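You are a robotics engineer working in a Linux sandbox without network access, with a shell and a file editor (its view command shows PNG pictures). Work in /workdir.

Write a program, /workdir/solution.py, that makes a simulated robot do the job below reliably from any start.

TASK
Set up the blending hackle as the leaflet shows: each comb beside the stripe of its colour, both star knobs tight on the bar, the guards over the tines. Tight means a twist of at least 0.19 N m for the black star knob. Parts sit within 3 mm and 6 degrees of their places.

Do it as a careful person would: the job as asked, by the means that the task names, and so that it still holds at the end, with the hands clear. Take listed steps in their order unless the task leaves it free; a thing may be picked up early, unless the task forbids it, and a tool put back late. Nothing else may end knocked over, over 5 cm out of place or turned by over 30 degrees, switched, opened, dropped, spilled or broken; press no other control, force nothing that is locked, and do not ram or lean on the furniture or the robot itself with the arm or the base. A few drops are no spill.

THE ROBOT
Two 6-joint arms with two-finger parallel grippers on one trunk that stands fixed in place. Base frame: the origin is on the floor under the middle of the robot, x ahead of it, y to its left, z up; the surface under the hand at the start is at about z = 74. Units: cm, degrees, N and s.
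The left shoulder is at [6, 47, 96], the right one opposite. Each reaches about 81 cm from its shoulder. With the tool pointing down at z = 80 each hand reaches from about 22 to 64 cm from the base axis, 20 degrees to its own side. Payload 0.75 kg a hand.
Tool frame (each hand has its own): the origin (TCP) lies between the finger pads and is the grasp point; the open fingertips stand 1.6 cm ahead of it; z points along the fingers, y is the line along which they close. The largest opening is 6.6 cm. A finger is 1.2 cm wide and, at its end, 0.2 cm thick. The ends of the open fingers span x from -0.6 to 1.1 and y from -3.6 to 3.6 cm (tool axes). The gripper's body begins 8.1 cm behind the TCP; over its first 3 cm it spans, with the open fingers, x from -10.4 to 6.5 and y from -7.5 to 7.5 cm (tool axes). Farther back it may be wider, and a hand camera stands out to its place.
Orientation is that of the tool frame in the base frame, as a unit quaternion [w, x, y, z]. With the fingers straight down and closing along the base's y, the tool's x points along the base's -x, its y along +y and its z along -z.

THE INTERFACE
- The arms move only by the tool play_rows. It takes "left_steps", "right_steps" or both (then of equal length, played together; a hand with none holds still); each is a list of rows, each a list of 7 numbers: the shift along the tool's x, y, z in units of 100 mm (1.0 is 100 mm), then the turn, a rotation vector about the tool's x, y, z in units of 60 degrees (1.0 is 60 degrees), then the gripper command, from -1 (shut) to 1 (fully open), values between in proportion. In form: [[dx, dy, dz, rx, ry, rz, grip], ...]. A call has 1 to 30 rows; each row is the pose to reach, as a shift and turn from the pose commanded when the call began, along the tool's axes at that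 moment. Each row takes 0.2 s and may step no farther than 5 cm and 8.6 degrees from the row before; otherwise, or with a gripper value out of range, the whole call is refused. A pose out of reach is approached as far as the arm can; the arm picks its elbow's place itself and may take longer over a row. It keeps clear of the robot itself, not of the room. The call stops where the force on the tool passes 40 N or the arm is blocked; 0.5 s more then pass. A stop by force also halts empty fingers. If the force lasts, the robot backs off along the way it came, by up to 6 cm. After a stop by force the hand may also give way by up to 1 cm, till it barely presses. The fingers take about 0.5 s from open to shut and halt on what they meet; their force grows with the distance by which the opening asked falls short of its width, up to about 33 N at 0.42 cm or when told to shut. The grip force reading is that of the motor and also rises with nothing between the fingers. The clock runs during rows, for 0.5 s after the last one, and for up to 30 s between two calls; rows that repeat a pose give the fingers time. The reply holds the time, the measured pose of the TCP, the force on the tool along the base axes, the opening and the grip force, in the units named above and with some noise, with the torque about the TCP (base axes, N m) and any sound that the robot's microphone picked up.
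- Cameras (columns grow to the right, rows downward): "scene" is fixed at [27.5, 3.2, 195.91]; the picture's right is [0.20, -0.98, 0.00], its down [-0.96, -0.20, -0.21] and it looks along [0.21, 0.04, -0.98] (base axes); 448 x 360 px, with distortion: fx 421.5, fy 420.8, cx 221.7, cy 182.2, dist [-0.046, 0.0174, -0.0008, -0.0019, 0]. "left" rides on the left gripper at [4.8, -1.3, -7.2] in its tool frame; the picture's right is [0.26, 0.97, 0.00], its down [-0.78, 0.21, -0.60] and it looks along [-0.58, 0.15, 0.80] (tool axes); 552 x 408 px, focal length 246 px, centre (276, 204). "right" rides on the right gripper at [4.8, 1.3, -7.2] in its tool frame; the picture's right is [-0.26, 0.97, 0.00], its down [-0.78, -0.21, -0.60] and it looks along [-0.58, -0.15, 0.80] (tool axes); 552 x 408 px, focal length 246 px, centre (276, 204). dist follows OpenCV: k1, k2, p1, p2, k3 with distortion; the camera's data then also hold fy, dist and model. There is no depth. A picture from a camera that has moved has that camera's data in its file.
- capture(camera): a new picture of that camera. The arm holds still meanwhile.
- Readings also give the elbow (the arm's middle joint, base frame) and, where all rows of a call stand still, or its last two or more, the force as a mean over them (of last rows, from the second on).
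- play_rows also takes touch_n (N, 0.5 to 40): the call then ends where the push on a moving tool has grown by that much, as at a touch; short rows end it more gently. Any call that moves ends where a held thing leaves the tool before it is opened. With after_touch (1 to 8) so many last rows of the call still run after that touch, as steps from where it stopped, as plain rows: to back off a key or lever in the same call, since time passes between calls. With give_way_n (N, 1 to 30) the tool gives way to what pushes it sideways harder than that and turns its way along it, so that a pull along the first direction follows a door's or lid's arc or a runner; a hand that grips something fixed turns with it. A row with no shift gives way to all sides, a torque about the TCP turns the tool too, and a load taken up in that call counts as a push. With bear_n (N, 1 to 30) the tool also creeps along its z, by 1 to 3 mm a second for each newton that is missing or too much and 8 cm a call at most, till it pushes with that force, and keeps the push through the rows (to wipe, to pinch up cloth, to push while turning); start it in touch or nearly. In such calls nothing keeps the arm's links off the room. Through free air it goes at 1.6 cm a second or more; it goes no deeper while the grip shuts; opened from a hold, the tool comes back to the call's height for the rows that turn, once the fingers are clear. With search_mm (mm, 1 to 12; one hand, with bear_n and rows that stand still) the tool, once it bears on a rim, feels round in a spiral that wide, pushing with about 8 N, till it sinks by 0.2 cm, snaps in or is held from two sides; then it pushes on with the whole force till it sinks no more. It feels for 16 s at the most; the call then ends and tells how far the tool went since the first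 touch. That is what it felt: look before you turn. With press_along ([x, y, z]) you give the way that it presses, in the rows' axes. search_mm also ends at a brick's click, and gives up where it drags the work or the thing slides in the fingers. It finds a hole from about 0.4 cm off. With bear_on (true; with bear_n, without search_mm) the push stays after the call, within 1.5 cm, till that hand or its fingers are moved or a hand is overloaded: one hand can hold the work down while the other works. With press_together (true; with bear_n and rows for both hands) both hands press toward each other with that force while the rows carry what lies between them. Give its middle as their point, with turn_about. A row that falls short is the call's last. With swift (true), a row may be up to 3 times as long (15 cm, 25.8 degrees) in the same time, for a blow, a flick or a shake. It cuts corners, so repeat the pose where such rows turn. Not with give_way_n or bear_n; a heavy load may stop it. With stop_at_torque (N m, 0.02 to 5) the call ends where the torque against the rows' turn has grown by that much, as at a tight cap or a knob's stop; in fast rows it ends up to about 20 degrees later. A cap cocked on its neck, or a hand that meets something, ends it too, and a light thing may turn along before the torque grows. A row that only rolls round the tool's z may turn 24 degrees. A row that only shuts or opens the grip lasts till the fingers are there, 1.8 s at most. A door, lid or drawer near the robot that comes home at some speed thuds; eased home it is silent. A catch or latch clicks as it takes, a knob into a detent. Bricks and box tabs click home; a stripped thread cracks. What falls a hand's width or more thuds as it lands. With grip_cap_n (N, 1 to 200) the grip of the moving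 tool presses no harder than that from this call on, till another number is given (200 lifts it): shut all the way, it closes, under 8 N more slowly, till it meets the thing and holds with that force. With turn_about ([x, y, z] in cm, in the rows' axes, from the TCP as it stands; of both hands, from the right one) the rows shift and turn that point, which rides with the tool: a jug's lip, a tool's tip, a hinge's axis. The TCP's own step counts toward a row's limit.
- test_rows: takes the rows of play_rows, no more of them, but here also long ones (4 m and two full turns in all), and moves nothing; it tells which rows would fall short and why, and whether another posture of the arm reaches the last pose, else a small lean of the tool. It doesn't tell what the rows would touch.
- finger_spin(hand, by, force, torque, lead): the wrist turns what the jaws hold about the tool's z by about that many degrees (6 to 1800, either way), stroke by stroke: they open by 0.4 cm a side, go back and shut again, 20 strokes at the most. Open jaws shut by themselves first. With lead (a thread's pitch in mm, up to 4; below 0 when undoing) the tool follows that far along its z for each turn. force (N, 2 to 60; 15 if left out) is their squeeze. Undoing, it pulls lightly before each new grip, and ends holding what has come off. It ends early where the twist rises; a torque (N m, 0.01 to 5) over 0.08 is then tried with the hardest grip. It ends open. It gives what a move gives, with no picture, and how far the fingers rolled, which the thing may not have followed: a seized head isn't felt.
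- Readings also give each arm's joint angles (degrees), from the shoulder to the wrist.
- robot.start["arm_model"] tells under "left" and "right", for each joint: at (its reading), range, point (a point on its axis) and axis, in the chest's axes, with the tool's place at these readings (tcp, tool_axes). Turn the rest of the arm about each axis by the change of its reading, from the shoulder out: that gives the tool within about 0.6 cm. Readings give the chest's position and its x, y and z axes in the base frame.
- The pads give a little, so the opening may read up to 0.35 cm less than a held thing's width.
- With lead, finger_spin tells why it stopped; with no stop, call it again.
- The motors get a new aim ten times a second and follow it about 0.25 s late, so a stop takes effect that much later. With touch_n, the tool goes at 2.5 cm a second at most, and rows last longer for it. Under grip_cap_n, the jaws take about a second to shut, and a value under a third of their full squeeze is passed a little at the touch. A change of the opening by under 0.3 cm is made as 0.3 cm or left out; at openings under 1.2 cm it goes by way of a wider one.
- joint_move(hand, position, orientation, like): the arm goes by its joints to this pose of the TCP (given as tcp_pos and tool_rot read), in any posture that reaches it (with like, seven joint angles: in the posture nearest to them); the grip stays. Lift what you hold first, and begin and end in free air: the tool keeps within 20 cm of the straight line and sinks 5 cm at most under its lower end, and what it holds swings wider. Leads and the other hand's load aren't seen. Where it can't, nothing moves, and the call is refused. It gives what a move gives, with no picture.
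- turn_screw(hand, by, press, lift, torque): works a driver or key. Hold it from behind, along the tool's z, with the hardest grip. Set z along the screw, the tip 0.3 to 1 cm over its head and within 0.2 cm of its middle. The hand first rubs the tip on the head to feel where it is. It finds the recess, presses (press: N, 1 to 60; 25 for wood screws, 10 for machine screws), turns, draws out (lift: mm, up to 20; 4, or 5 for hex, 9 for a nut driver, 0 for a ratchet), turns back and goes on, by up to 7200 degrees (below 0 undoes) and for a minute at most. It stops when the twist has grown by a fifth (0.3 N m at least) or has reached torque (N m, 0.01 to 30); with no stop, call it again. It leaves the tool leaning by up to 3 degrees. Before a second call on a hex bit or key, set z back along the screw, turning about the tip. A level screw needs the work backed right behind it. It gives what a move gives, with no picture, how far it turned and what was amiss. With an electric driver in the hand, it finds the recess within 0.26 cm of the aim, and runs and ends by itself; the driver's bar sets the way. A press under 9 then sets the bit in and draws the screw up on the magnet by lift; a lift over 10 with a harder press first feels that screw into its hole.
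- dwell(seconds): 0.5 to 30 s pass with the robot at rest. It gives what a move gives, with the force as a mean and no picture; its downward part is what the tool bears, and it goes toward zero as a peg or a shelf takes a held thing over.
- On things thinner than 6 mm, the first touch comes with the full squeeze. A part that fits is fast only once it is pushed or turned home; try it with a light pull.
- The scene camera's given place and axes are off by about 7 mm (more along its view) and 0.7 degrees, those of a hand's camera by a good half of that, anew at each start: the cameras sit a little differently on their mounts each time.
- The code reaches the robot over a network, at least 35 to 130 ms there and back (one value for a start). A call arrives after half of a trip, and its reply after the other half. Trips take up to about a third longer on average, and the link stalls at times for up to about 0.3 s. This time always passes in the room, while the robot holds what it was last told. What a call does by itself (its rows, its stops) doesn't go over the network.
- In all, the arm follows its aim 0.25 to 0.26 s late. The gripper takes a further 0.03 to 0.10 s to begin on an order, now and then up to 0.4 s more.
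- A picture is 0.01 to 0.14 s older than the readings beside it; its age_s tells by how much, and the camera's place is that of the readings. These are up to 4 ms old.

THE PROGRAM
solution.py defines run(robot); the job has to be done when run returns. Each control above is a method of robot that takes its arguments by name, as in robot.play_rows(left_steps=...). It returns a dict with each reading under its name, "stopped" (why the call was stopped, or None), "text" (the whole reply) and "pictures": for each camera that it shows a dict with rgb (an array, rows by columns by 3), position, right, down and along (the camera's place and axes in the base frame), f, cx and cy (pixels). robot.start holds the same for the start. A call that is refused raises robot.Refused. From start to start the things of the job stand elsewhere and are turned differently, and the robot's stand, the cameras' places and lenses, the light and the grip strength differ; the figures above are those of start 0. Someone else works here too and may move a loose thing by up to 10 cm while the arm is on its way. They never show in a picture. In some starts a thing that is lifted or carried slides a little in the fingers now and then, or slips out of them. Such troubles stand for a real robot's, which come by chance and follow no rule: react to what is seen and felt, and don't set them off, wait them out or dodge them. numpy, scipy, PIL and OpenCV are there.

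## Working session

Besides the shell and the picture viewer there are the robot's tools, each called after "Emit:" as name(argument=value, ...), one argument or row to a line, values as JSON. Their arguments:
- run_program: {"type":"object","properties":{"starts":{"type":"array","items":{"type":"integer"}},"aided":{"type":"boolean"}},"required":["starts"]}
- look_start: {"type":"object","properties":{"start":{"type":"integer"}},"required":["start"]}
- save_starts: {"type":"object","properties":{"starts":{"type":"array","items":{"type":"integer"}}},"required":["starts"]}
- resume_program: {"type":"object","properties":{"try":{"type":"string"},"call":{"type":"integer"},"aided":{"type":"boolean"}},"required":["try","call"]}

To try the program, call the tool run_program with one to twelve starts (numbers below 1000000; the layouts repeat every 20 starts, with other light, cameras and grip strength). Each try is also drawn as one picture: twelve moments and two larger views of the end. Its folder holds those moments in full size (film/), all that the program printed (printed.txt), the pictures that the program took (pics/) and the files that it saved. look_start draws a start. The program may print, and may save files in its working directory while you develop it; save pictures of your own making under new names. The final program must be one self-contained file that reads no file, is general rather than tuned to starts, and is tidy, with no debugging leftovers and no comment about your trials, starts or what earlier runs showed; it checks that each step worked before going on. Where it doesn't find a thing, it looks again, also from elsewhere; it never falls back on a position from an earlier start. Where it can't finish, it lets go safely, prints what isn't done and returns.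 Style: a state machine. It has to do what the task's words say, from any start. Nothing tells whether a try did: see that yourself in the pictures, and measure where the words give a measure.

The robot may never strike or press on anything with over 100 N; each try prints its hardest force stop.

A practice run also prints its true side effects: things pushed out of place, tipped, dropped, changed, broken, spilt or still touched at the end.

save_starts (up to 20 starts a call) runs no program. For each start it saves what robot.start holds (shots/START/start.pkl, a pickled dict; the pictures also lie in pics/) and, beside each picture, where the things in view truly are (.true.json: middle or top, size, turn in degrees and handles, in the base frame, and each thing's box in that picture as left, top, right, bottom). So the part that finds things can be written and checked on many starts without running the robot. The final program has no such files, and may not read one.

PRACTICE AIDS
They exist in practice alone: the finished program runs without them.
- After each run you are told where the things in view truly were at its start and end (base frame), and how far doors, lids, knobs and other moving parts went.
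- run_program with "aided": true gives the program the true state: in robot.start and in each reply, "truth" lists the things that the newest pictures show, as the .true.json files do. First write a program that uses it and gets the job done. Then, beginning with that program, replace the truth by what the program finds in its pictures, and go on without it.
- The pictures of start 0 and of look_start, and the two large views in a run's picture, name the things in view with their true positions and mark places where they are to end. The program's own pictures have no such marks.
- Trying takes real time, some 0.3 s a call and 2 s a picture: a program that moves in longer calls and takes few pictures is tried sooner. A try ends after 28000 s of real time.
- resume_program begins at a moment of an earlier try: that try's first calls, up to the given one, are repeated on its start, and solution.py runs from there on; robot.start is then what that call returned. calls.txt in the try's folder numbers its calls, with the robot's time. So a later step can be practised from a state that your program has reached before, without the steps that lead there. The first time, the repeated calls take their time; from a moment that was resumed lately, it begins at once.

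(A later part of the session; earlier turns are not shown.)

```bash
cd /workdir && cat src/50_room.py src/60_tow.py
```

```text
# ------------------------------------------------------------------ what is where

WIDE, NEAR = (12, 9, 6, 4, 3, 2, 1.5), (6, 4, 3, 2, 1.5)  # how far, in pixels, the rounds of a fit look for edges
WORK_DEPTH = 35.0  # things are put no farther than this behind the table's edge
LOOKOUTS = [((29, 35, 106), 0, 10), ((42, 52, 104), -90, 0), ((42, 35, 104), -90, 0), ((38, 17, 104), -90, 5)]


def level(pose):
    return flat(*pose[:3, 3], yaw_of(pose))


def lookout(arm, number):
    point, heading, lean = LOOKOUTS[number]
    return hand_pose(np.multiply(point, [1, arm.side, 1]), heading * arm.side, lean)


class Room:
    """The table and the things on it, as the hand cameras have shown them."""

    def __init__(self, robot):
        self.arms = self.left, self.right = Arm(robot, "left"), Arm(robot, "right")
        self.calibration = Calibration(self.arms)
        self.edge = self.block = None
        self.trays, self.loose, self.fitted = {}, [], []

    def things(self, but=()):
        """Pose and kind of all that rests on the table, leaving out the given parts and kinds."""
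        found = [(pose, TRAY, None) for pose in self.trays.values()] + [(p.pose, p.kind, p) for p in self.loose]
        if self.block is not None:
            found += [(self.block, BLOCK, None)] + [(self.block @ p.pose, p.kind, p) for p in self.fitted]
        return [(pose, kind) for pose, kind, part in found if kind not in but and (part is None or part not in but)]

    def screens(self, but=()):
        held = [(arm.pose @ arm.hold, arm.part.kind) for arm in self.arms if arm.part and arm.part not in but]
        return [(pose, kind.bodies) for pose, kind in self.things([TRAY, *but]) + held]

    def obstacles(self, but=()):
        return np.vstack([apply(pose, kind.skin) for pose, kind in self.things(but)])

    def open_ground(self, but=()):
        """A function that tells how far level points, given as complex numbers, lie from the things."""
        cell, low = 0.2, np.array([0.0, -80.0])
        free = np.ones((500, 800), np.uint8)
        for pose, kind in self.things(but):
            outline = ((apply(pose, kind.skin)[:, :2] - low) / cell)[:, ::-1].round().astype(np.int32)
            cv2.fillConvexPoly(free, cv2.convexHull(outline), 0)
        gaps = cv2.distanceTransform(free, cv2.DIST_L2, 5) * cell
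        return lambda points: gaps[np.clip((points.real - low[0]) / cell + 0.5, 0, 499).astype(int),
                                   np.clip((points.imag - low[1]) / cell + 0.5, 0, 799).astype(int)]

    def see_block(self, view):
        """Finds the block in the view. Gives its pose as this view has it, or None."""
        screens, fit = self.screens([BLOCK]), None
        if self.block is not None:
            fit = fit_pose([view], block_model, self.block, [1, 1, 0.5, 2, 2, 3], NEAR, screens)
            if fit.share < 0.75:
                fit = fit_pose([view], block_model, self.block, [2, 2, 1, 3, 3, 5], (16, *WIDE), screens)
        if fit is None or fit.share < 0.7:
            fit = best_fit([view], block_model, search_block([view]), [3, 3, 1.5, 4, 4, 8], WIDE)
            fit = fit_pose([view], block_model, with_blue_left(view, fit.pose), [1, 1, 1, 3, 3, 3], NEAR, screens)
        if fit.share < 0.7 or fit.count < 40:
            return None
        if "block" not in self.calibration.marks:
            self.calibration.add("block", flat(*fit.pose[:2, 3], BLOCK_TOP, yaw_of(fit.pose)))
        self.calibration.loosen("block", 0.03, 0.07)
        seen = self.calibration.update("block", view, fit)
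        self.block = self.calibration.place("block")
        return fit_pose([view], block_model, seen, [0.5, 0.5, 0.2, 0.2, 0.2, 1], (2, 1.5),
                        self.screens([BLOCK]), self.block).pose

    def see_tray(self, view, side):
        name, sigma, fit = f"tray {side}", [3, 3, 1.5, 3, 3, 5], None
        if side in self.trays:
            fit = fit_pose([view], tray_model, self.trays[side], sigma, WIDE)
        if fit is None or fit.share < 0.6:
            fit = fit_pose([view], tray_model, search_tray([view], side)[1], sigma, WIDE)
        if fit.share > 0.6 and fit.count > 40:
            if side not in self.trays:
                self.calibration.add(name, flat(*fit.pose[:2, 3], TRAY_TOP, yaw_of(fit.pose)))
            self.calibration.update(name, view, fit)
            self.trays[side] = self.calibration.place(name)

    def survey(self):
        """Looks over the whole table from both sides and finds everything anew."""
        self.loose, views = [], []
        for number in range(len(LOOKOUTS)):
            last = number == len(LOOKOUTS) - 1
            for arms in ([[arm] for arm in self.arms] if last else [self.arms]):
                drive({arm: arm.route([lookout(arm, number)], straight=False) for arm in arms})
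                for arm in arms:
                    views.append(arm.view())
                    if number == 0 and self.edge is None:
                        arm.balance(views[-1])
                    if not last:
                        self.see_tray(views[-1], arm.side)
                    if number > 0:
                        self.see_block(views[-1])
                    if last:
                        arm.go(lookout(arm, number - 1), straight=False)
        if self.block is None:
            raise Trouble("the block is not to be seen")
        self.trays = {side: self.calibration.place(f"tray {side}") for side in self.trays}
        for view in views:
            view.move_to(view.arm.pose_at(view.angles) @ view.arm.mount)
        self.edge = self.edge or search_edge(views)
        for view in views:
            view.hide(self.screens())
        for kind in SEATS:
            self.loose += self.spot(kind, views)

    def spot(self, kind, views):
        """The loose parts of a kind that these views show."""
        fits = []
        for guess in kind.search(views, (self.edge - 1, -62), (self.edge + 48, 62)):
            points = apply(guess, kind.model(np.array([0.0, 10.0, 30.0]))[:, :3])
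            ranked = sorted(views, key=lambda v: -v.shows(points).mean() / np.linalg.norm(v.eye - guess[:3, 3]))
            fits.append(max((self.fit_loose(view, kind, guess, NEAR) for view in ranked[:3]), key=Fit.worth))
        parts = []
        for fit in sorted(fits, key=Fit.worth, reverse=True):
            points = apply(fit.pose, kind.skin.mean(0))
            if fit.share > 0.55 and fit.count > 12 and not any(
                    body.distance(apply(inverse(part.pose), [points]))[0] < 0.8 for part in parts for body in kind.bodies):
                parts.append(Part(kind, level(fit.pose)))
        return parts[:len(self.empty_seats(kind))]

    @staticmethod
    def fit_loose(view, kind, guess, reaches, screens=()):
        sigma = [1.5, 1.5, 0.7, 3, 3, 20] if len(kind.skin) and np.ptp(kind.skin[:, 0]) < 10 else [2, 2, 1, 3, 3, 5]
        return best_fit([view], kind.model, [guess @ variant for variant in kind.variants], sigma, reaches, screens, 0.9)

    def empty_seats(self, kind):
        return [seat for seat in SEATS[kind] if not any(apart(seat, part.pose) < 1 and part.kind is kind
                                                        for part in self.fitted)]


# ------------------------------------------------------------------ planning the block's way

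LEAN = 22.0  # of the fingers at the bar, the knobs and the guards; it keeps them off the tines
STROKE = 48.0  # a knob is turned from this far before the block's axis to this far past it
BAR_GRIP, GUARD_GRIP = 10.6, 2.0  # how far from their middles these are held


class Tow:
    """Plans the pulls on the block's studs that bring it to where both arms can work on it.

    Level points and directions are complex numbers here."""

    STEP, SWING = 2.0, 29.0  # cm of a step; how far from the pulled stud the block pivots
    OUTLINE = np.r_[np.add.outer(np.linspace(-14.7, 14.7, 25), [5j, -5j]).ravel(),
                    np.add.outer(np.linspace(-5j, 5j, 9), [14.7, -14.7]).ravel()]

    def __init__(self, room, but=()):
        self.room, self.gap = room, room.open_ground([BLOCK, *but])

    @staticmethod
    def overreach(arm, tips, z, heading, lean=LEAN):
        back, up = (HAND + TIPS[2, 3]) * np.array([np.sin(np.radians(lean)), np.cos(np.radians(lean))])
        return np.hypot(np.abs(tips - back * heading - complex(*arm.shoulder[:2])), z + up - arm.shoulder[2]) - 58.5

    def fault(self, centre, axis):
        """By how many cm the block misses a good place for the work."""
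        left, right = self.room.arms
        axis = np.where(axis.imag < 0, -axis, axis)
        outline, relay = centre[:, None] + axis[:, None] * self.OUTLINE, centre - 10.8j * axis
        faults = [self.room.edge + 1.2 - outline.real.min(1), 1.2 - self.gap(outline).min(1),
                  self.overreach(right, relay, TABLE, axis, LEAN + 6),
                  self.overreach(left, relay + BAR_GRIP * axis, BLOCK_TOP + 10, -axis)]
        for side in (1, -1):
            row, stroke = centre + side * 1j * POCKET_Y * axis, np.exp(side * 1j * np.radians(STROKE))
            faults += [self.overreach(left, row + POCKET_X[0] * axis, BLOCK_TOP + 7, -axis, 30),
                       self.overreach(right, row - GUARD_GRIP * axis, BLOCK_TOP + 12, axis),
                       self.overreach(left, centre + STUD_X * axis, BLOCK_TOP + 4, -axis * stroke),
                       self.overreach(right, centre - STUD_X * axis, BLOCK_TOP + 4, axis * stroke)]
        return np.linalg.norm(np.maximum(faults, 0), axis=0)

    def plan(self):
        """The fault that the best series of pulls leaves, and its first pull: arm, stud, heading, length."""
        block, edge = self.room.block, self.room.edge
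        centre, axis = np.array([complex(*block[:2, 3])]), np.array([complex(*block[:2, 0])])
        outline = centre + axis * self.OUTLINE
        least_gap, rear = min(self.gap(outline).min() - 0.25, 0.3), max(outline.real.max() + 0.3, edge + WORK_DEPTH)
        pulls = np.array(list(itertools.product((1, -1), (1, -1), range(0, 360, 15))))
        cost, first = np.zeros(1), np.zeros((1, 4))
        best = 3 * self.fault(centre, axis)[0], self.fault(centre, axis)[0], None
        for depth in range(5):
            node, pull = np.divmod(np.arange(len(centre) * len(pulls)), len(pulls))
            state, reached = (centre[node], axis[node], cost[node] + 1, first[node], pulls[pull]), []
            for length in self.STEP * np.arange(1, 9):
                centre, axis, cost, first, pull = state
                side, end, heading = pull.T
                way, stud = np.exp(1j * np.radians(heading)), centre + end * STUD_X * axis
                radial = stud - (SHOULDER[0] + 1j * side * SHOULDER[1])
                outward = (way * radial.conj()).real / np.abs(radial)
                lean = 2.8 * np.maximum(np.abs(radial) + self.STEP * np.maximum(outward, 0) - 58.5, 0)
                axis = axis * np.exp(1j * end * self.STEP * (way / axis).imag / self.SWING)
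                centre = stud + self.STEP * way - end * STUD_X * axis
                outline = centre[:, None] + axis[:, None] * self.OUTLINE
                gap = self.gap(outline).min(1)
                cost = cost + self.STEP * (0.05 + 0.008 * lean * np.abs(outward) + 0.3 * np.maximum(outward, 0)
                                           + 0.15 * np.maximum(1.5 - gap, 0))
                first = first if depth else np.c_[pull, np.full(len(pull), length)]
                fine = ((lean < 32) & (lean * np.abs(outward) < 23) & (outward < 0.7) & (gap > least_gap)
                        & (centre.real > edge + 4.5) & (outline.real.min(1) > max(edge - 7, 19))
                        & (outline.real.max(1) < rear))
                state = [values[fine] for values in (centre, axis, cost, first, pull)]
                reached.append(state)
            centre, axis, cost, first, _ = (np.concatenate(values) for values in zip(*reached))
            if len(centre) == 0:
                break
            fault = self.fault(centre, axis)
            winner = (cost + 3 * fault).argmin()
            if cost[winner] + 3 * fault[winner] < best[0]:
                best = cost[winner] + 3 * fault[winner], fault[winner], first[winner]
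            order = np.argsort(cost + 0.6 * fault)
            cells = np.c_[centre.real / 1.2, centre.imag / 1.2, np.angle(axis ** 2, deg=True) / 9][order].round()
            keep = order[np.sort(np.unique(cells, axis=0, return_index=True)[1])[:500]]
            centre, axis, cost, first = centre[keep], axis[keep], cost[keep], first[keep]
        return best[1:]
```

```bash
cd /workdir && cat dev/hooks.py dev/common.py dev/ex9.py dev/ex10.py
```

```text
# ---- dev hooks
import pickle as _pickle, time as _time, traceback as _tb
np.set_printoptions(linewidth=220, suppress=True, precision=2)
_logf = None
_T0 = _time.time()
VIEWS = []
def LOG(*a):
    global _logf
    if _logf is None: _logf = open(globals().get('LOGNAME', 'log.txt'), 'w')
    print(*a, file=_logf, flush=True)
class Recorder:
    def __init__(s, robot):
        s._r = robot; s.start = robot.start; s.Refused = robot.Refused; s.n = 0
        s._f = open('replies.pkl', 'wb') if getattr(robot, 'replay', False) is not True else None
        s._dump(('start', {}, dict(robot.start)))
    def _dump(s, x):
        if s._f: _pickle.dump(x, s._f); s._f.flush()
    def __getattr__(s, k):
        def call(**kw):
            try: rep = getattr(s._r, k)(**kw)
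            except s.Refused as e:
                s._dump((k, kw, str(e))); LOG('REFUSED', k, e); raise
            s.n += 1; s._dump((k, kw, dict(rep)))
            if k not in ('play_rows', 'capture') or rep.get('stopped'): LOG('#%d' % s.n, k, {a: b for a, b in kw.items() if 'steps' not in a}, rep['text'].split('\n')[0][:400])
            elif 'sound' in rep['text'] or 'heard' in rep['text']: LOG('#%d' % s.n, 'SOUND', [l for l in rep['text'].split('\n') if 'sound' in l or 'heard' in l])
            return rep
        return call
_trace, _view, _grip = Arm.trace, Arm.view, Arm.grip
def _trace2(s, path, free=True, **o):
    r = _trace(s, path, free, **o); want = s.pose_at(path[-1]); tip = (s.pose @ TIPS)[:3, 3]
    LOG('  #%d t%.0f' % (s.robot.n, s.reply['clock']), s.name[0], 'rows', len(path), 'tip', tip, 'miss', tip - (want @ TIPS)[:3, 3], 'dq', s.angles - path[-1], 'w', s.width, 'F', s.reply[s.name + '_contact_force'], '' if free else 'push %s' % s.push())
    return r
def _view2(s, picture=None):
    v = _view(s, picture); v.n = s.robot.n; v.width = s.width; VIEWS.append(v); LOG('  #%d view' % v.n, s.name[0], 'V%d' % (len(VIEWS) - 1)); return v
def _grip2(s, *a, **k):
    r = _grip(s, *a, **k); LOG('  #%d grip' % s.robot.n, s.name[0], a, k, '->', s.width, s.reply[s.name + '_grip_force']); return r
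Arm.trace, Arm.view, Arm.grip = _trace2, _view2, _grip2
_run = run
def run(robot):
    r = Recorder(robot)
    try: _run(r)
    except Exception as e:
        if type(e).__name__ == 'EndOfReplay': raise
        LOG(_tb.format_exc()); print('EXC', repr(e))
    LOG('real time %.0f' % (_time.time() - _T0))

class S: pass
def begin(robot):
    s = S(); s.robot = robot
    s.arms = s.left, s.right = [Arm(robot, n) for n in ("left", "right")]
    for a in s.arms: a.find_fingers(robot.start["pictures"][a.name])
    s.cal = Calibration(s.arms); s.block = None; s.screens = []; s.balanced = set()
    return s
def look(s, a, p, h, lean):
    a.go(hand_pose(p, h, lean), straight=False); v = a.view()
    if a not in s.balanced: a.balance(v); s.balanced.add(a)
    return v
def see_block(s, v, screens=()):
    wide = (10, 8, 6, 4, 3, 2, 1.5); f = None
    if s.block is not None: f = fit_pose([v], block_model, s.block, [2, 2, 1, 3, 3, 5], wide, screens)
    if f is None or f.share < .7:
        f = best_fit([v], block_model, search_block([v]), [3, 3, 1.5, 4, 4, 8], wide, screens)
        f = fit_pose([v], block_model, with_blue_left(v, f.pose), [1, 1, 1, 3, 3, 3], (4, 3, 2, 1.5), screens)
    if f.share < .7: LOG('block not seen', f.share); return None
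    if s.block is None: s.cal.add('block', flat(*f.pose[:2, 3], BLOCK_TOP, yaw_of(f.pose)))
    p = s.cal.update('block', v, f); s.block = s.cal.place('block')
    LOG('block', p[:3, 3], '%.1f tilt %.1f share %.2f n %d surprise %.1f' % (yaw_of(p), tilt_of(p), f.share, f.count, s.cal.surprise), 'resid', difference(s.block, p))
    return p
def see_tray(s, v, side):
    name = 'tray%d' % side
    g = s.cal.place(name) if name in s.cal.marks else search_tray([v], side)[1]
    f = fit_pose([v], tray_model, g, [3, 3, 1.5, 3, 3, 5], (12, 10, 8, 6, 4, 3, 2, 1.5))
    if f.share < .6:
        f = fit_pose([v], tray_model, search_tray([v], side)[1], [3, 3, 1.5, 3, 3, 5], (10, 8, 6, 4, 3, 2, 1.5))
    if f.share < .6: LOG('tray not seen', f.share); return
    if name not in s.cal.marks: s.cal.add(name, flat(*f.pose[:2, 3], TRAY_TOP, yaw_of(f.pose)))
    p = s.cal.update(name, v, f); LOG(name, p[:3, 3], '%.1f share %.2f surprise %.1f' % (yaw_of(p), f.share, s.cal.surprise))
def survey(s, arms):
    s.V = {}
    for a in arms:
        k = a.side
        v1 = look(s, a, (29, 35 * k, 108), 0, 10); see_tray(s, v1, k)
        v2 = look(s, a, (42, 45 * k, 108), -90 * k, 0); see_tray(s, v2, k); see_block(s, v2)
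        v3 = look(s, a, (36, 14 * k, 106), -90 * k, 5); see_block(s, v3)
        s.V[a.name] = [v1, v2, v3]
        for v in s.V[a.name]: v.move_to(a.pose_at(v.angles) @ a.mount)
        if a is not arms[-1]: a.go(hand_pose((30, 40 * k, 105), 0, 0), straight=False)
def least_lean(a, p, h):
    for lean in range(0, 50, 2):
        if a.reaches(hand_pose(p, h, lean)): return lean
    return None
def tips(a): return (a.pose @ TIPS)[:3, 3]
def reachable(a, P):
    p = (P @ TIPS)[:3, 3]
    for l in range(0, 50):
        Q = shift(*p) @ turn(z=a.bearing(p)) @ turn(y=-l) @ turn(z=-a.bearing(p)) @ shift(*-p) @ P
        if a.reaches(Q): return Q
def find_combs(views, colour):
    out = []
    for sc, g in search_combs(views, colour, (20, 8), (75, 52), 5):
        f = best_fit(views, comb_model(colour), [g, g @ turn(z=25), g @ turn(z=-25)], [1, 1, .2, 1, 1, 25], (6, 4, 3, 2, 1.5))
        LOG(colour, '%.2f' % sc, f.pose[:3, 3], '%.0f share %.2f' % (yaw_of(f.pose), f.share), f.count)
        if sc > .15 and f.share > .3: out.append(f.pose)
    return out

def run(robot):
    s = begin(robot); a = s.right
    survey(s, [a])
    k = min((1, -1), key=lambda k: a.distance(apply(s.block, (k * STUD_X, 0, 0))))
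    at = lambda P, z: apply(P, (k * STUD_X, 0, z))
    goal = np.array([32.0, -12.5])
    d = unit(goal - at(s.block, 0)[:2]); h = np.degrees(np.arctan2(d[1], d[0])) + 90
    HP = lambda p, lean: hand_pose(p, h, lean, a.bearing(p))
    lean = next(l for l in range(0, 40, 2) if a.reaches(HP(at(s.block, .3), l))) + 2
    LOG('heading', h, 'lean', lean)
    a.go(HP(at(s.block, 6), lean), straight=False); P = see_block(s, a.view())
    if P is None: P = s.block
    a.order = 3.5
    a.go(HP(at(P, 3), lean), HP(at(P, .3), lean), speed=1)
    a.grip(0, 4); a.view()
    z = (a.pose @ TIPS)[2, 3]; F = np.zeros(3)
    for step in range(20):
        p = (a.pose @ TIPS)[:3, 3]; left = goal - p[:2]
        if left @ d < 1: break
        F = np.r_[F[:2], 8]
        nxt = np.r_[p[:2] + unit(left) * (2 if step > 1 else 1), z]
        if not a.go(HP(nxt, lean), speed=1, free=False, push=F): break
        F = a.push(); LOG('moved', (a.pose @ TIPS)[:3, 3] - p)
        if step % 3 == 0: a.view()
    a.go(HP((a.pose @ TIPS)[:3, 3], lean), free=False)
    a.grip(3, 3)
    a.go(HP((a.pose @ TIPS)[:3, 3] + [0, 0, 9], lean)); a.grip(OPEN); see_block(s, a.view())
    a.go(hand_pose((30, -40, 105), 0, 0), straight=False)

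def run(robot):
    s = begin(robot); a = s.left
    survey(s, [a])
    combs = {c: find_combs(s.V['left'][:2], c) for c in ('blue', 'red')}
    k = min((1, -1), key=lambda k: a.distance(apply(s.block, (k * STUD_X, 0, 0))))
    placed = []
    for n, (colour, px, tilt) in enumerate([(c, x, (i + j) % 2) for j, c in enumerate(('blue', 'red')) for i, x in enumerate(POCKET_X) if a.distance(apply(s.block, (k * x, 0, 0))) < 63.5]):
        LOG('=====', colour, px, tilt)
        slot = shift(k * px, POCKET_Y * (1 if colour == 'blue' else -1), COMB_GRIP - POCKET_DEPTH) @ turn(z=0 if k < 0 else 180)
        out = np.sign(slot[1, 3]) * -k
        lean = next(l for l in range(0, 40, 2) if a.reaches(s.block @ slot @ shift(z=2) @ hand_pose((0, 0, 0), 0, l))) + 2
        G = hand_pose((0, 0, 0), 0, lean)
        combs[colour].sort(key=lambda c: a.distance(c[:3, 3])); c = combs[colour].pop(0)
        if abs(wrap(yaw_of(c) - a.bearing(c[:3, 3]))) > 90: c = c @ turn(z=180)
        M = comb_model(colour); UP = lambda z: shift(z=z)
        a.order = 3.5
        a.go(reachable(a, UP(11) @ c @ G), reachable(a, UP(4) @ c @ shift(x=-lean / 10) @ G), straight=False)
        v = a.view(); f = best_fit([v], M, [c], [1, 1, .15, 1.5, 1.5, 15], (14, 10, 6, 4, 3, 2, 1.5))
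        LOG('comb', difference(c, f.pose), 'share %.2f' % f.share, f.count); c = flat(*f.pose[:3, 3], yaw_of(f.pose))
        a.order = 1.8
        a.go(reachable(a, UP(3) @ c @ G), reachable(a, c @ G), speed=1.5); a.grip(0, 3)
        hold = hold0 = inverse(a.pose) @ c
        a.go(reachable(a, UP(12) @ c @ G))
        def see_held(v, screens=()):
            f = fit_pose([v], M, a.pose @ hold, [.15, .1, .2, 3, 5, 3], (12, 8, 6, 4, 3, 2, 1.5), screens, prior=a.pose @ hold0)
            h = inverse(a.pose) @ f.pose
            LOG('held', difference(inverse(G), h), 'foot', apply(G @ h, (0, 0, -COMB_GRIP)), 'share %.2f' % f.share, f.count); return h
        hold = see_held(a.view())
        a.go(reachable(a, UP(12) @ s.block @ slot @ inverse(hold)), straight=False)
        corner = shift(-2.0, out * .9, -COMB_GRIP)
        def at(B, x, y, z, t): return B @ slot @ shift(x, -out * y, z) @ corner @ turn(x=-out * 7 * t, y=-4 * t) @ inverse(corner) @ inverse(hold)
        a.go(at(s.block, .3 * tilt, .3 * tilt, 2.2, tilt), speed=2)
        def both():
            v = a.view(); sc = [(s.block @ p, COMB_BODIES) for p in placed]
            h = see_held(v)
            B = see_block(s, v, sc + [(a.pose @ h, COMB_BODIES)])
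            LOG('comb in slot', difference(B @ slot @ shift(z=-COMB_GRIP), a.pose @ h @ shift(z=-COMB_GRIP)) if B is not None else None)
            return h, s.block if B is None else B
        hold, B = both()
        if tilt:
            a.go(at(B, .3, .3, .9, 1), speed=.5, free=False); both()
            a.go(at(B, -.2, -.2, .85, 1), speed=.3, free=False); both()
            a.go(at(B, -.15, -.15, .75, 0), at(B, 0, 0, .4, 0), at(B, 0, 0, -.15, 0), speed=.4, free=False); both()
        else:
            a.go(at(B, 0, 0, 1.45, 0), speed=.5); both()
            a.go(at(B, 0, 0, -.15, 0), speed=.4, free=False); both()
        a.grip(1.5, 3); placed.append(slot)
        a.go(reachable(a, UP(4) @ a.pose), reachable(a, UP(8) @ a.pose)); a.grip(4); a.view()
    a.go(hand_pose((30, 40, 105), 0, 0), straight=False)
```

```bash
cd /workdir && cat dev/ex11.py dev/ex12.py dev/tools.py dev/show.py
```

```text
DATA = {0: ((54, -22.5, -8), (53, -28.5, -8), (43, -37), 20), 4: ((53, -23, 11), (49, -31, -6), (46, -43), 15), 16: ((46, -22, 7), (49, -28, 5), (50, -40), 5)}
UP = lambda z: shift(z=z)
def run(robot):
    s = begin(robot); a = s.right
    s.left.go(hand_pose((30, 40, 105), 0, 0), straight=False)
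    survey(s, [a])
    key = min(DATA, key=lambda k: np.linalg.norm(s.block[:2, 3] - {0: (55, 0), 4: (52, 6), 16: (48, 3)}[k]))
    b, g, kn, lean = DATA[key]
    # bar
    B = flat(b[0], b[1], 76.5, b[2]); G = hand_pose((-10.2, 0, -1.1), 0, lean)
    a.order = 5
    a.go(UP(9) @ B @ G, straight=False); f = fit_pose([a.view()], bar_model, B, [2, 2, .5, 3, 3, 5], (16, 12, 8, 6, 4, 3, 2, 1.5)); B = f.pose; LOG('bar', B[:3, 3], f.share)
    a.go(UP(3) @ B @ G); f = fit_pose([a.view()], bar_model, B, [1, 1, .5, 3, 3, 3]); B = f.pose; LOG('bar', B[:3, 3], f.share)
    a.order = 3.6; a.go(B @ G, speed=1); a.grip(0, 4); hold = inverse(a.pose) @ B
    for z in (0, 2, 4, 8):
        if z: a.go(UP(z) @ B @ G, speed=1)
        v = a.view()
        f = best_fit([v], bar_model, [a.pose @ hold @ shift(-10.2, 0, -.6) @ turn(y=t) @ shift(10.2, 0, .6) for t in (0, 4, 8, 12, 16, 20)], [1, .3, 1, 2, 5, 2], (6, 4, 3, 2, 1.5))
        LOG('held bar', difference(a.pose @ hold, f.pose), f.share)
    a.read(robot.dwell(seconds=5)); a.view()
    a.go(B @ G, speed=1, free=False); a.grip(3.6, 3); a.go(UP(8) @ B @ G)
    # guard
    B = flat(g[0], g[1], 77.9, g[2]); G = hand_pose((0, 0, -1.2), 0, 10)
    a.order = 5
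    a.go(UP(9) @ shift(x=-4) @ B @ G, straight=False); f = fit_pose([a.view()], guard_model, B, [2, 2, .5, 3, 3, 5], (16, 12, 8, 6, 4, 3, 2, 1.5)); B = f.pose; LOG('guard', B[:3, 3], f.share)
    a.go(UP(3) @ B @ G); f = fit_pose([a.view()], guard_model, B, [1, 1, .5, 3, 3, 3]); B = f.pose; LOG('guard', B[:3, 3], f.share)
    a.order = 3; a.go(B @ G, speed=1); a.grip(0, 4); a.go(UP(14) @ B @ G); a.view()
    a.go(hand_pose((38, 0, 100), -30, 45, 60), straight=False)
    s.left.go(hand_pose((42, 22, 96), -100, 40), hand_pose((42, 11, 92), -100, 40), straight=False); s.left.view()
    s.left.go(hand_pose((41, 9, 91), -100, 55), straight=False); s.left.view()
    s.left.go(hand_pose((42, 22, 96), -100, 40), hand_pose((30, 40, 105), 0, 0), straight=False)
    a.go(UP(14) @ B @ G, straight=False); a.go(UP(.1) @ B @ G, speed=2); a.grip(3, 3); a.go(UP(8) @ B @ G)
    # knob
    K = flat(*kn, 76.4, 0); h = a.bearing(K[:3, 3]); a.order = 5
    a.go(hand_pose(K[:3, 3] + [-2, 0, 7], h), straight=False); v = a.view()
    f = best_fit([v], knob_model, [K @ turn(z=t) for t in (0, 20, 40)], [1, 1, .3, 3, 3, 20], (20, 12, 8, 6, 4, 3, 2, 1.5)); LOG('knob', f.pose[:3, 3], f.share)
    K = flat(*f.pose[:3, 3], h + wrap(yaw_of(f.pose) - h, 60)); G = hand_pose((0, 0, -1.0), 0, 4)
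    a.go(UP(2.5) @ K @ G); f = fit_pose([a.view()], knob_model, K, [1, 1, .3, 3, 3, 20]); K = flat(*f.pose[:3, 3], yaw_of(f.pose)); LOG('knob', f.pose[:3, 3], f.share)
    a.order = 3.8; a.go(K @ G, speed=1); a.grip(0, 4); hold = inverse(a.pose) @ K; a.go(UP(10) @ K @ G)
    f = fit_pose([a.view()], knob_model, a.pose @ hold, [.3, .3, .2, 3, 3, 10], (12, 8, 6, 4, 3, 2, 1.5)); LOG('held', difference(a.pose @ hold, f.pose), f.share); hold = inverse(a.pose) @ f.pose
    k = min((1, -1), key=lambda k: a.distance(apply(s.block, (k * STUD_X, 0, 0))))
    def at(P, z): 
        p = apply(P, (k * STUD_X, 0, STUD_TOP + KNOB_HEIGHT + z)); return reachable(a, flat(*p, a.bearing(p)) @ inverse(hold))
    a.go(at(s.block, 6), straight=False); a.go(at(s.block, 1.5))
    for z in (.4, -.3):
        P = see_block(s, a.view(), [(a.pose @ hold, KNOB_BODIES)]); P = s.block if P is None else P
        LOG('knob on stud', apply(inverse(P), (a.pose @ hold)[:3, 3]) - (k * STUD_X, 0, STUD_TOP + KNOB_HEIGHT))
        a.go(at(P, z), speed=.4, free=z > 0)
    P = see_block(s, a.view(), [(a.pose @ hold, KNOB_BODIES)]); P = s.block if P is None else P
    LOG('knob on stud', apply(inverse(P), (a.pose @ hold)[:3, 3]) - (k * STUD_X, 0, STUD_TOP + KNOB_HEIGHT))
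    for i in range(3):
        rep = robot.finger_spin(hand='right', by=360, force=15, lead=1.0); a.read(rep); a.resume(); a.order = a.width; LOG(rep['text'], tips(a), a.angles)
        v = a.view(); P = see_block(s, v); P = s.block if P is None else P
        f = best_fit([v], knob_model, [P @ shift(k * STUD_X, 0, STUD_TOP + KNOB_HEIGHT - z) @ turn(z=t) for z in (0, .5, 1) for t in (0, 20, 40)], [.3, .3, .5, 3, 3, 20], (8, 6, 4, 3, 2, 1.5))
        LOG('knob now', difference(P @ shift(k * STUD_X, 0, STUD_TOP + KNOB_HEIGHT), f.pose), f.share)
    a.go(reachable(a, UP(6) @ a.pose)); a.view()

DATA = {0: ((54, -22.5, -8), (53, -28.5, -8), (43, -37), 20), 4: ((53, -23, 11), (49, -31, -6), (46, -43), 50), 16: ((46, -22, 7), (49, -28, 5), (50, -40), 50)}
UP = lambda z: shift(z=z)
def run(robot):
    s = begin(robot); a = s.right
    s.left.go(hand_pose((30, 40, 105), 0, 0), straight=False)
    survey(s, [a])
    key = min(DATA, key=lambda k: np.linalg.norm(s.block[:2, 3] - {0: (55, 0), 4: (52, 6), 16: (48, 3)}[k]))
    b, g, kn, lean = DATA[key]
    # bar
    B = flat(b[0], b[1], 76.5, b[2]); G = hand_pose((-10.2, 0, -.85), 0, lean)
    a.order = 5
    a.go(UP(9) @ B @ hand_pose((-10.2, 0, -1.1), 0, 15), straight=False); f = fit_pose([a.view()], bar_model, B, [2, 2, .5, 3, 3, 5], (16, 12, 8, 6, 4, 3, 2, 1.5)); B = f.pose; LOG('bar', B[:3, 3], f.share)
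    a.go(UP(3) @ B @ G); f = fit_pose([a.view()], bar_model, B, [1, 1, .5, 3, 3, 3]); B = f.pose; LOG('bar', B[:3, 3], f.share)
    a.order = 3.6; a.go(B @ G, speed=1); a.grip(0, 4); hold = inverse(a.pose) @ B
    for z in (0, 2, 4, 8):
        if z: a.go(UP(z) @ B @ G, speed=1)
        v = a.view()
        f = best_fit([v], bar_model, [a.pose @ hold @ shift(-10.2, 0, -.6) @ turn(y=t) @ shift(10.2, 0, .6) for t in (0, 4, 8, 12, 16, 20)], [1, .3, 1, 2, 5, 2], (6, 4, 3, 2, 1.5))
        LOG('held bar', difference(a.pose @ hold, f.pose), f.share)
    a.read(robot.dwell(seconds=5)); a.view()
    a.go(B @ G, speed=1, free=False); a.grip(3.6, 3); a.go(UP(8) @ B @ G)
    # knob
    K = flat(*kn, 76.4, 0); h = a.bearing(K[:3, 3]); a.order = 5
    a.go(hand_pose(K[:3, 3] + [-2, 0, 7], h), straight=False); v = a.view()
    f = best_fit([v], knob_model, [K @ turn(z=t) for t in (0, 20, 40)], [1, 1, .3, 3, 3, 20], (20, 12, 8, 6, 4, 3, 2, 1.5)); LOG('knob', f.pose[:3, 3], f.share)
    K = flat(*f.pose[:3, 3], h + wrap(yaw_of(f.pose) - h, 60)); G = hand_pose((0, 0, -1.0), 0, 4)
    a.go(UP(2.5) @ K @ G); f = fit_pose([a.view()], knob_model, K, [1, 1, .3, 3, 3, 20]); K = flat(*f.pose[:3, 3], yaw_of(f.pose)); LOG('knob', f.pose[:3, 3], f.share)
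    a.order = 3.8; a.go(K @ G, speed=1); a.grip(0, 4); hold = inverse(a.pose) @ K; a.go(UP(10) @ K @ G)
    f = fit_pose([a.view()], knob_model, a.pose @ hold, [.3, .3, .2, 3, 3, 10], (12, 8, 6, 4, 3, 2, 1.5)); LOG('held', difference(a.pose @ hold, f.pose), f.share); hold = inverse(a.pose) @ f.pose
    k = min((1, -1), key=lambda k: a.distance(apply(s.block, (k * STUD_X, 0, 0))))
    def at(P, z): 
        p = apply(P, (k * STUD_X, 0, STUD_TOP + KNOB_HEIGHT + z)); return reachable(a, flat(*p, a.bearing(p)) @ inverse(hold))
    a.go(at(s.block, 6), straight=False); a.go(at(s.block, 1.5))
    for z in (.4, -.3):
        P = see_block(s, a.view(), [(a.pose @ hold, KNOB_BODIES)]); P = s.block if P is None else P
        LOG('knob on stud', apply(inverse(P), (a.pose @ hold)[:3, 3]) - (k * STUD_X, 0, STUD_TOP + KNOB_HEIGHT))
        a.go(at(P, z), speed=.4, free=z > 0)
    P = see_block(s, a.view(), [(a.pose @ hold, KNOB_BODIES)]); P = s.block if P is None else P
    LOG('knob on stud', apply(inverse(P), (a.pose @ hold)[:3, 3]) - (k * STUD_X, 0, STUD_TOP + KNOB_HEIGHT))
    if key == 4: a.go(reachable(a, UP(6) @ a.pose)); return
    c = (a.pose @ hold)[:3, 3].copy(); h = a.bearing(c); c[2] = tips(a)[2] - .1
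    def HP(t): return hand_pose(c, h - t, 4, h)
    t0 = 0
    for i in range(40):
        a.go(*[HP(t) for t in np.linspace(t0, 45, 7)[1:]], free=False, speed=3.7); t0 = -45
        tq = np.array(a.reply['right_torque']) @ a.pose[:3, 2]; lag = wrap(a.solve(HP(45)) - a.angles)[5]
        a.grip(3.4, 2); a.go(*[HP(t) for t in np.linspace(45, -45, 7)[1:]], speed=3.7)
        v = a.view(); P = see_block(s, v, [(flat(*c[:2], c[2] + 1, 0), KNOB_BODIES)]); P = s.block if P is None else P
        top = P @ shift(k * STUD_X, 0, STUD_TOP + KNOB_HEIGHT)
        f = best_fit([v], knob_model, [flat(*top[:2, 3], c[2] + 1, t) for t in (0, 20, 40)], [.1, .1, .3, 1, 1, 20], (8, 6, 4, 3, 2, 1.5), enough=2)
        LOG('stroke', i, 'tq %.2f lag %.2f' % (tq, lag), difference(top, f.pose), '%.2f' % f.share)
        if f.share < .5 or tq > .3: break
        c = f.pose[:3, 3] - [0, 0, 1.0]
        a.go(HP(-45)); a.grip(0, 2)
    a.grip(3.4, 2); a.go(reachable(a, UP(6) @ a.pose)); a.view()
import sys, glob, pickle, json
sys.path.insert(0,'/workdir/dev')
import numpy as np
np.set_printoptions(linewidth=200,suppress=True,precision=2)
def load(g, upto=99):
    for f in sorted(glob.glob('/workdir/src/[0-9]*.py')):
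        if int(f.split('/')[-1][:2])<=upto: exec(compile(open(f).read(),f,'exec'),g)
def draw(g, view, items, scale=2, crop=None, rot=True, gamma=1.0):
    """items: (pose, rows or model, colour)"""
    cv2=g['cv2']
    im=cv2.resize((255*(np.clip(view.rgb,0,255)/255)**gamma).astype('u1'),None,fx=scale,fy=scale,interpolation=cv2.INTER_CUBIC)
    allp=[]
    for it in items:
        pose,model,col=it[:3]; screens=it[3] if len(it)>3 else ()
        rows=model(g['apply'](g['inverse'](pose),view.eye)) if callable(model) else np.array(model,float)
        P=g['apply'](pose,rows[:,:3])
        if callable(model): P=P[view.shows(P,screens)]
        px=view.project(P); allp.append(px)
        for u in (px+.5)*scale-.5:
            if abs(u).max()<5000: cv2.circle(im,(int(u[0]*16),int(u[1]*16)),int(16*(1 if scale<4 else 1.5)),col,-1,cv2.LINE_AA,4)
    if crop is not None:
        if np.isscalar(crop):
            c=np.vstack(allp).mean(0) if len(np.vstack(allp)) else view.centre; crop=(c[0],c[1],crop,crop)
        w,h=int(crop[2]*scale),int(crop[3]*scale)
        im=cv2.getRectSubPix(im,(w,h),(float(round(crop[0]*scale)),float(round(crop[1]*scale))))
    return im[::-1,::-1].copy() if rot else im
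def sheet(ims,cols,out='/workdir/tmp/a.png',labels=None):
    import cv2
    h=max(i.shape[0] for i in ims); w=max(i.shape[1] for i in ims)
    W=np.zeros(((len(ims)+cols-1)//cols*h,cols*w,3),'u1')
    for k,i in enumerate(ims):
        i=np.ascontiguousarray(i)
        if labels: cv2.putText(i,str(labels[k]),(3,14),0,.5,(255,255,0),1,cv2.LINE_AA)
        W[k//cols*h:k//cols*h+i.shape[0],k%cols*w:k%cols*w+i.shape[1]]=i
    cv2.imwrite(out,W[...,::-1])
def replies(run):
    f=open(f'/workdir/runs/{run}/replies.pkl','rb'); out=[]
    while True:
        try: out.append(pickle.load(f))
        except (EOFError,pickle.UnpicklingError): return out
class EndOfReplay(Exception): pass
class Replay:
    replay=True
    class Refused(Exception): pass
    def __init__(s,run,upto=None): s.log=replies(run)[:upto and upto+1]; s.start=s.log[0][2]; s.i=0
    def __getattr__(s,k):
        def call(**kw):
            s.i+=1
            if s.i>=len(s.log) or s.log[s.i][0]!=k: raise EndOfReplay(s.i,k)
            if isinstance(s.log[s.i][2],str): raise s.Refused(s.log[s.i][2])
            return s.log[s.i][2]
        return call
def truth(s):
    T={}
    for f in glob.glob(f'/workdir/shots/{s%20}/pics/*.true.json'):
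        for t in json.load(open(f))['things']: T[(t['name'],tuple(t['centre']))]=t
    return list(T.values())
def pics(g,run):
    """all views of a recorded run, with finger-calibrated but otherwise raw arms"""
    r=Replay(run); arms={h:g['Arm'](r,h) for h in('left','right')}; out=[]
    for h,a in arms.items(): a.find_fingers(r.start['pictures'][h])
    for n,(k,kw,rep) in enumerate(r.log):
        if isinstance(rep,str): continue
        if 'left_tcp_pos' in rep:
            for a in arms.values(): a.read(rep)
        for c,p in rep.get('pictures',{}).items():
            if c in arms: v=arms[c].view(p); v.n=n; v.width=arms[c].width; out.append(v)
    return arms,out
def oldpics(g,run):
    """views from a run's pics folder (open fingers assumed)"""
    import cv2
    class R: pass
    r=R(); r.start=pickle.load(open('/workdir/shots/0/start.pkl','rb')); arms={h:g['Arm'](r,h) for h in('left','right')}; out=[]
    for f in sorted(glob.glob(f'/workdir/runs/{run}/pics/*.png')):
        n,h=f.split('/')[-1][:-4].split('_')
        if h not in arms: continue
        p=json.load(open(f[:-3]+'json')); p['rgb']=cv2.imread(f)[...,::-1]; a=arms[h]
        if n=='000': a.find_fingers(p)
        a.angles=g['backward'](a.shoulder,g['frame'](np.array([p['right'],p['down'],p['along']]).T,p['position'])@g['inverse'](g['CAMERAS'][h]))
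        v=a.view(p); v.n=int(n); out.append(v)
    return arms,out
def shades(v,rot=True):
    S=lambda n:(v.shade(n)[...,None]+1)/2
    im=S('red')*[255,0,0]+S('blue')*[0,80,255]+S('wood')*[230,170,40]+S('table')*[0,150,0]+S('grey')*[150,150,150]
    im=np.clip(im*(1-S('black'))*(.4+.6*S('free')),0,255).astype('u1'); return im[::-1,::-1].copy() if rot else im
def refine(g,model,P,obs,sigma,reach=2,its=4,prior=None,screens=(),spacing=None):
    """model(P)->model(eye); obs: list of [views,pose]; refines P and the poses"""
    G=type('G',(),g); P=np.array(P,float); n=len(P); P0=P.copy(); prior=np.ones(n)*.3 if prior is None else np.array(prior); pri=[o[1] for o in obs]
    ap,mv,inv=g['apply'],g['moved'],g['inverse']
    for it in range(its):
        H=np.diag(1/prior**2); b0=-(P-P0)/prior**2; sh=[]; rs=[]; ms=[model(P+1e-4*e) for e in np.eye(n)]; m0=model(P)
        for o,p0 in zip(obs,pri):
            sc=o[2] if len(o)>2 else screens
            f=g['fit_pose'](o[0],m0,o[1],sigma,(reach,reach),sc,prior=p0); o[1]=f.pose; sh.append(f.share); J=[];r=[]
            for v in o[0]:
                eye=ap(inv(f.pose),v.eye); rows=m0(eye); others=[m(eye) for m in ms]
                if len(rows)==0 or any(len(x)!=len(rows) for x in others): continue
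                near=[x[np.linalg.norm(x[None,:,:3]-rows[:,None,:3],axis=2).argmin(1)] for x in others]
                k=v.shows(ap(f.pose,rows[:,:3]),sc)
                if not k.any(): continue
                px,nn,off,fo=g['match_edges'](v,f.pose,rows[k],reach,5)
                ch=[v.project(ap(mv(f.pose,1e-4*s),rows[k,:3]))-px for s in np.eye(6)]+[v.project(ap(f.pose,x[k,:3]))-px for x in near]
                J.append(np.einsum('knd,nd->nk',1e4*np.array(ch),nn)[fo]); r.append(off[fo])
            if not J: continue
            J=np.vstack(J); r=np.concatenate(r); w=2/(1+(r/(reach/3))**2); rs.append(r)
            A=J.T@(J*w[:,None]); b=J.T@(w*r); S=np.array(sigma,float); A[:6,:6]+=np.diag(1/S**2); b[:6]-=g['difference'](p0,f.pose)/S**2
            Ai=np.linalg.inv(A[:6,:6]); H=H+A[6:,6:]-A[6:,:6]@Ai@A[:6,6:]; b0=b0+b[6:]-A[6:,:6]@Ai@b[:6]
        P=P+np.linalg.solve(H,b0)
    print(P.round(3).tolist(),'+-',np.sqrt(np.diag(np.linalg.inv(H))).round(3).tolist(),'share',np.round(np.percentile(sh,[0,25,50]),2),'med %.3f'%np.median(abs(np.concatenate(rs))))
    return P
def balanced(g,run):
    arms,V=oldpics(g,run)
    for a in arms.values():
        vs=[v for v in V if v.arm is a and v.n]; a.balance(vs[0])
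        for v in vs[1:]: v.rgb=np.minimum(v.rgb*a.gains,255*a.gains.min()).astype('f4')
    return arms,V
def show(g,run,ns,cols=3,crop=(290,150,270,270),scale=2,gamma=.8):
    arms,V=pics(g,run); V={v.n:v for v in V if v.n}
    sheet([draw(g,V[n],[],scale=scale,crop=crop,gamma=gamma) for n in ns],cols,labels=ns)
import sys; sys.path.insert(0,'/workdir/dev')
from tools import *; load(globals())
show(globals(),sys.argv[1],[int(x) for x in sys.argv[2].split(',')],**eval('dict(%s)'%(sys.argv[3] if len(sys.argv)>3 else '')))
```

View /workdir/start0/pics/000_scene.png

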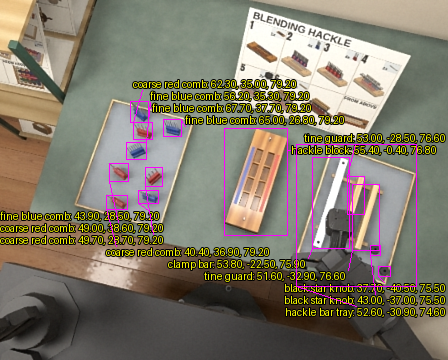

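```bash
cd /workdir && cat tmp/tow.py && time python tmp/tow.py 2>&1 | cut -c1-200 | tail -30
```

```text
import sys; sys.path.insert(0,'dev')
from tools import *; load(globals()); import time
L=pickle.load(open('tmp/layouts.pkl','rb')); L[11]['edge']=22.4; L[17]['edge']=32.4
class R: start=pickle.load(open('shots/0/start.pkl','rb'))
ims=[]
for s in range(20):
    l=L[s]; r=Room(R); r.edge=l['edge']; r.block=flat(*l['block'][:2],BLOCK_TOP,l['block'][2])
    r.trays={k:flat(t[0],t[1],TRAY_TOP,t[2]) for k,t in zip((1,-1),l['trays'])}
    b=[t for t in l['things'] if 'clamp' in t['name']][0]; r.loose=[Part(BAR,flat(*b['centre'],b['yaw']))]
    im=np.full((240,280,3),255,'u1'); px=lambda P:np.c_[140-P[:,1]*3.4,290-P[:,0]*3.4].round().astype('i4')
    for p,k in r.things(): cv2.polylines(im,[cv2.convexHull(px(apply(p,k.skin)))],True,(0,0,0))
    cv2.line(im,(0,int(290-r.edge*3.4)),(280,int(290-r.edge*3.4)),(0,150,0))
    t0=time.time(); out=[]; but=[]
    if Tow(r).plan()[0]>Tow(r,[BAR]).plan()[0]+.5: but=[BAR]; out.append('MOVE BAR')
    for n in range(8):
        fault,p=Tow(r,but).plan()
        if p is None: break
        side,end,h,ln=p; c,u=complex(*r.block[:2,3]),complex(*r.block[:2,0]); w=np.exp(1j*np.radians(h)); st=c+end*12.2*u; rad=st-complex(6,47*side)
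        out.append('%s d%.0f o%.1f l%.0f'%('LR'[int(side<0)],abs(rad),(w*rad.conjugate()).real/abs(rad),ln))
        for i in range(int(ln/2)):
            st=c+end*12.2*u; u*=np.exp(1j*end*2*(w/u).imag/29); c=st+2*w-end*12.2*u
        r.block=flat(c.real,c.imag,BLOCK_TOP,np.angle(u,deg=True)); cv2.polylines(im,[cv2.convexHull(px(apply(r.block,BLOCK.skin)))],True,(255,150,0))
    cv2.polylines(im,[cv2.convexHull(px(apply(r.block,BLOCK.skin)))],True,(255,0,0),2); ims.append(im)
    print(s,'fault %.1f'%fault,r.block[:2,3].round(0),'%.0f'%wrap(yaw_of(r.block)-90,180),out,'%.1fs'%(time.time()-t0))
sheet(ims,5,labels=range(20))
0 fault 0.0 [39.  1.] 0 ['L d59 o-0.9 l16', 'L d69 o-0.1 l14', 'L d45 o-0.0 l4', 'R d61 o-1.0 l12'] 6.8s
1 fault 0.0 [36.  1.] -21 ['L d61 o-0.9 l14'] 5.4s
2 fault 0.8 [40. -3.] -6 ['R d59 o-1.0 l16', 'R d67 o-0.0 l10', 'R d43 o-0.4 l4', 'L d59 o-1.0 l8', 'R d43 o0.7 l4'] 6.2s
3 fault 0.0 [42.  1.] -7 ['L d56 o-0.6 l6', 'R d58 o-0.8 l12'] 7.3s
4 fault 0.0 [36.  0.] 11 ['L d51 o-1.0 l4', 'L d69 o-0.1 l14', 'R d61 o-1.0 l14', 'L d44 o0.1 l4'] 8.4s
5 fault 0.0 [37. -3.] -14 ['R d56 o-0.9 l12', 'R d69 o-0.1 l16', 'L d59 o-0.9 l10'] 10.8s
6 fault 0.0 [35.  1.] -23 ['L d67 o-0.9 l12', 'L d56 o-1.0 l8'] 7.8s
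7 fault 0.0 [37. -4.] 14 ['MOVE BAR', 'L d50 o-0.9 l4', 'L d69 o-0.1 l16', 'R d60 o-1.0 l14'] 8.9s
8 fault 0.0 [39. -4.] -0 ['MOVE BAR', 'R d54 o-0.9 l10', 'R d68 o-0.2 l16', 'R d43 o0.5 l6', 'L d62 o-0.9 l14'] 5.9s
9 fault 0.0 [36. -5.] 29 ['L d48 o-0.9 l6', 'L d64 o-0.0 l12', 'R d58 o-0.9 l12'] 8.9s
10 fault 0.0 [41.  2.] -10 ['R d55 o-0.9 l10', 'R d68 o-0.1 l14', 'L d59 o-0.9 l6', 'R d48 o-0.2 l8', 'L d56 o-1.0 l6'] 7.3s
11 fault 0.0 [35. -4.] 27 ['L d53 o-0.7 l6', 'R d59 o-1.0 l12'] 7.8s
12 fault 0.0 [34. -2.] -16 ['R d48 o-0.9 l2', 'R d70 o-0.0 l8', 'L d60 o-0.9 l14'] 6.3s
13 fault 0.0 [38. -4.] 15 ['R d44 o-0.2 l12', 'L d59 o-0.8 l14', 'R d57 o-1.0 l12', 'L d49 o-0.1 l8'] 6.0s
14 fault 0.0 [37. -6.] 26 ['R d57 o-0.8 l12'] 4.3s
15 fault 0.0 [36. -7.] 31 ['L d61 o-0.9 l14', 'R d57 o-1.0 l10'] 7.6s
16 fault 0.0 [39.  3.] -18 ['R d56 o-1.0 l12', 'L d62 o-1.0 l16', 'R d48 o-0.1 l8'] 7.1s
17 fault 0.0 [40. -3.] -0 ['R d48 o-0.8 l4', 'R d69 o-0.1 l14', 'L d59 o-0.9 l10'] 7.7s
18 fault 0.0 [39. -2.] 5 ['L d51 o-0.8 l6', 'L d68 o-0.1 l10', 'R d61 o-0.7 l8', 'L d50 o-0.2 l8', 'R d57 o-0.9 l10'] 7.3s
19 fault 0.0 [38. -0.] -14 ['R d69 o-0.1 l12', 'R d45 o-0.1 l4', 'L d60 o-1.0 l10'] 9.7s
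real	2m28.056s
user	2m5.935s
sys	0m20.795s
```

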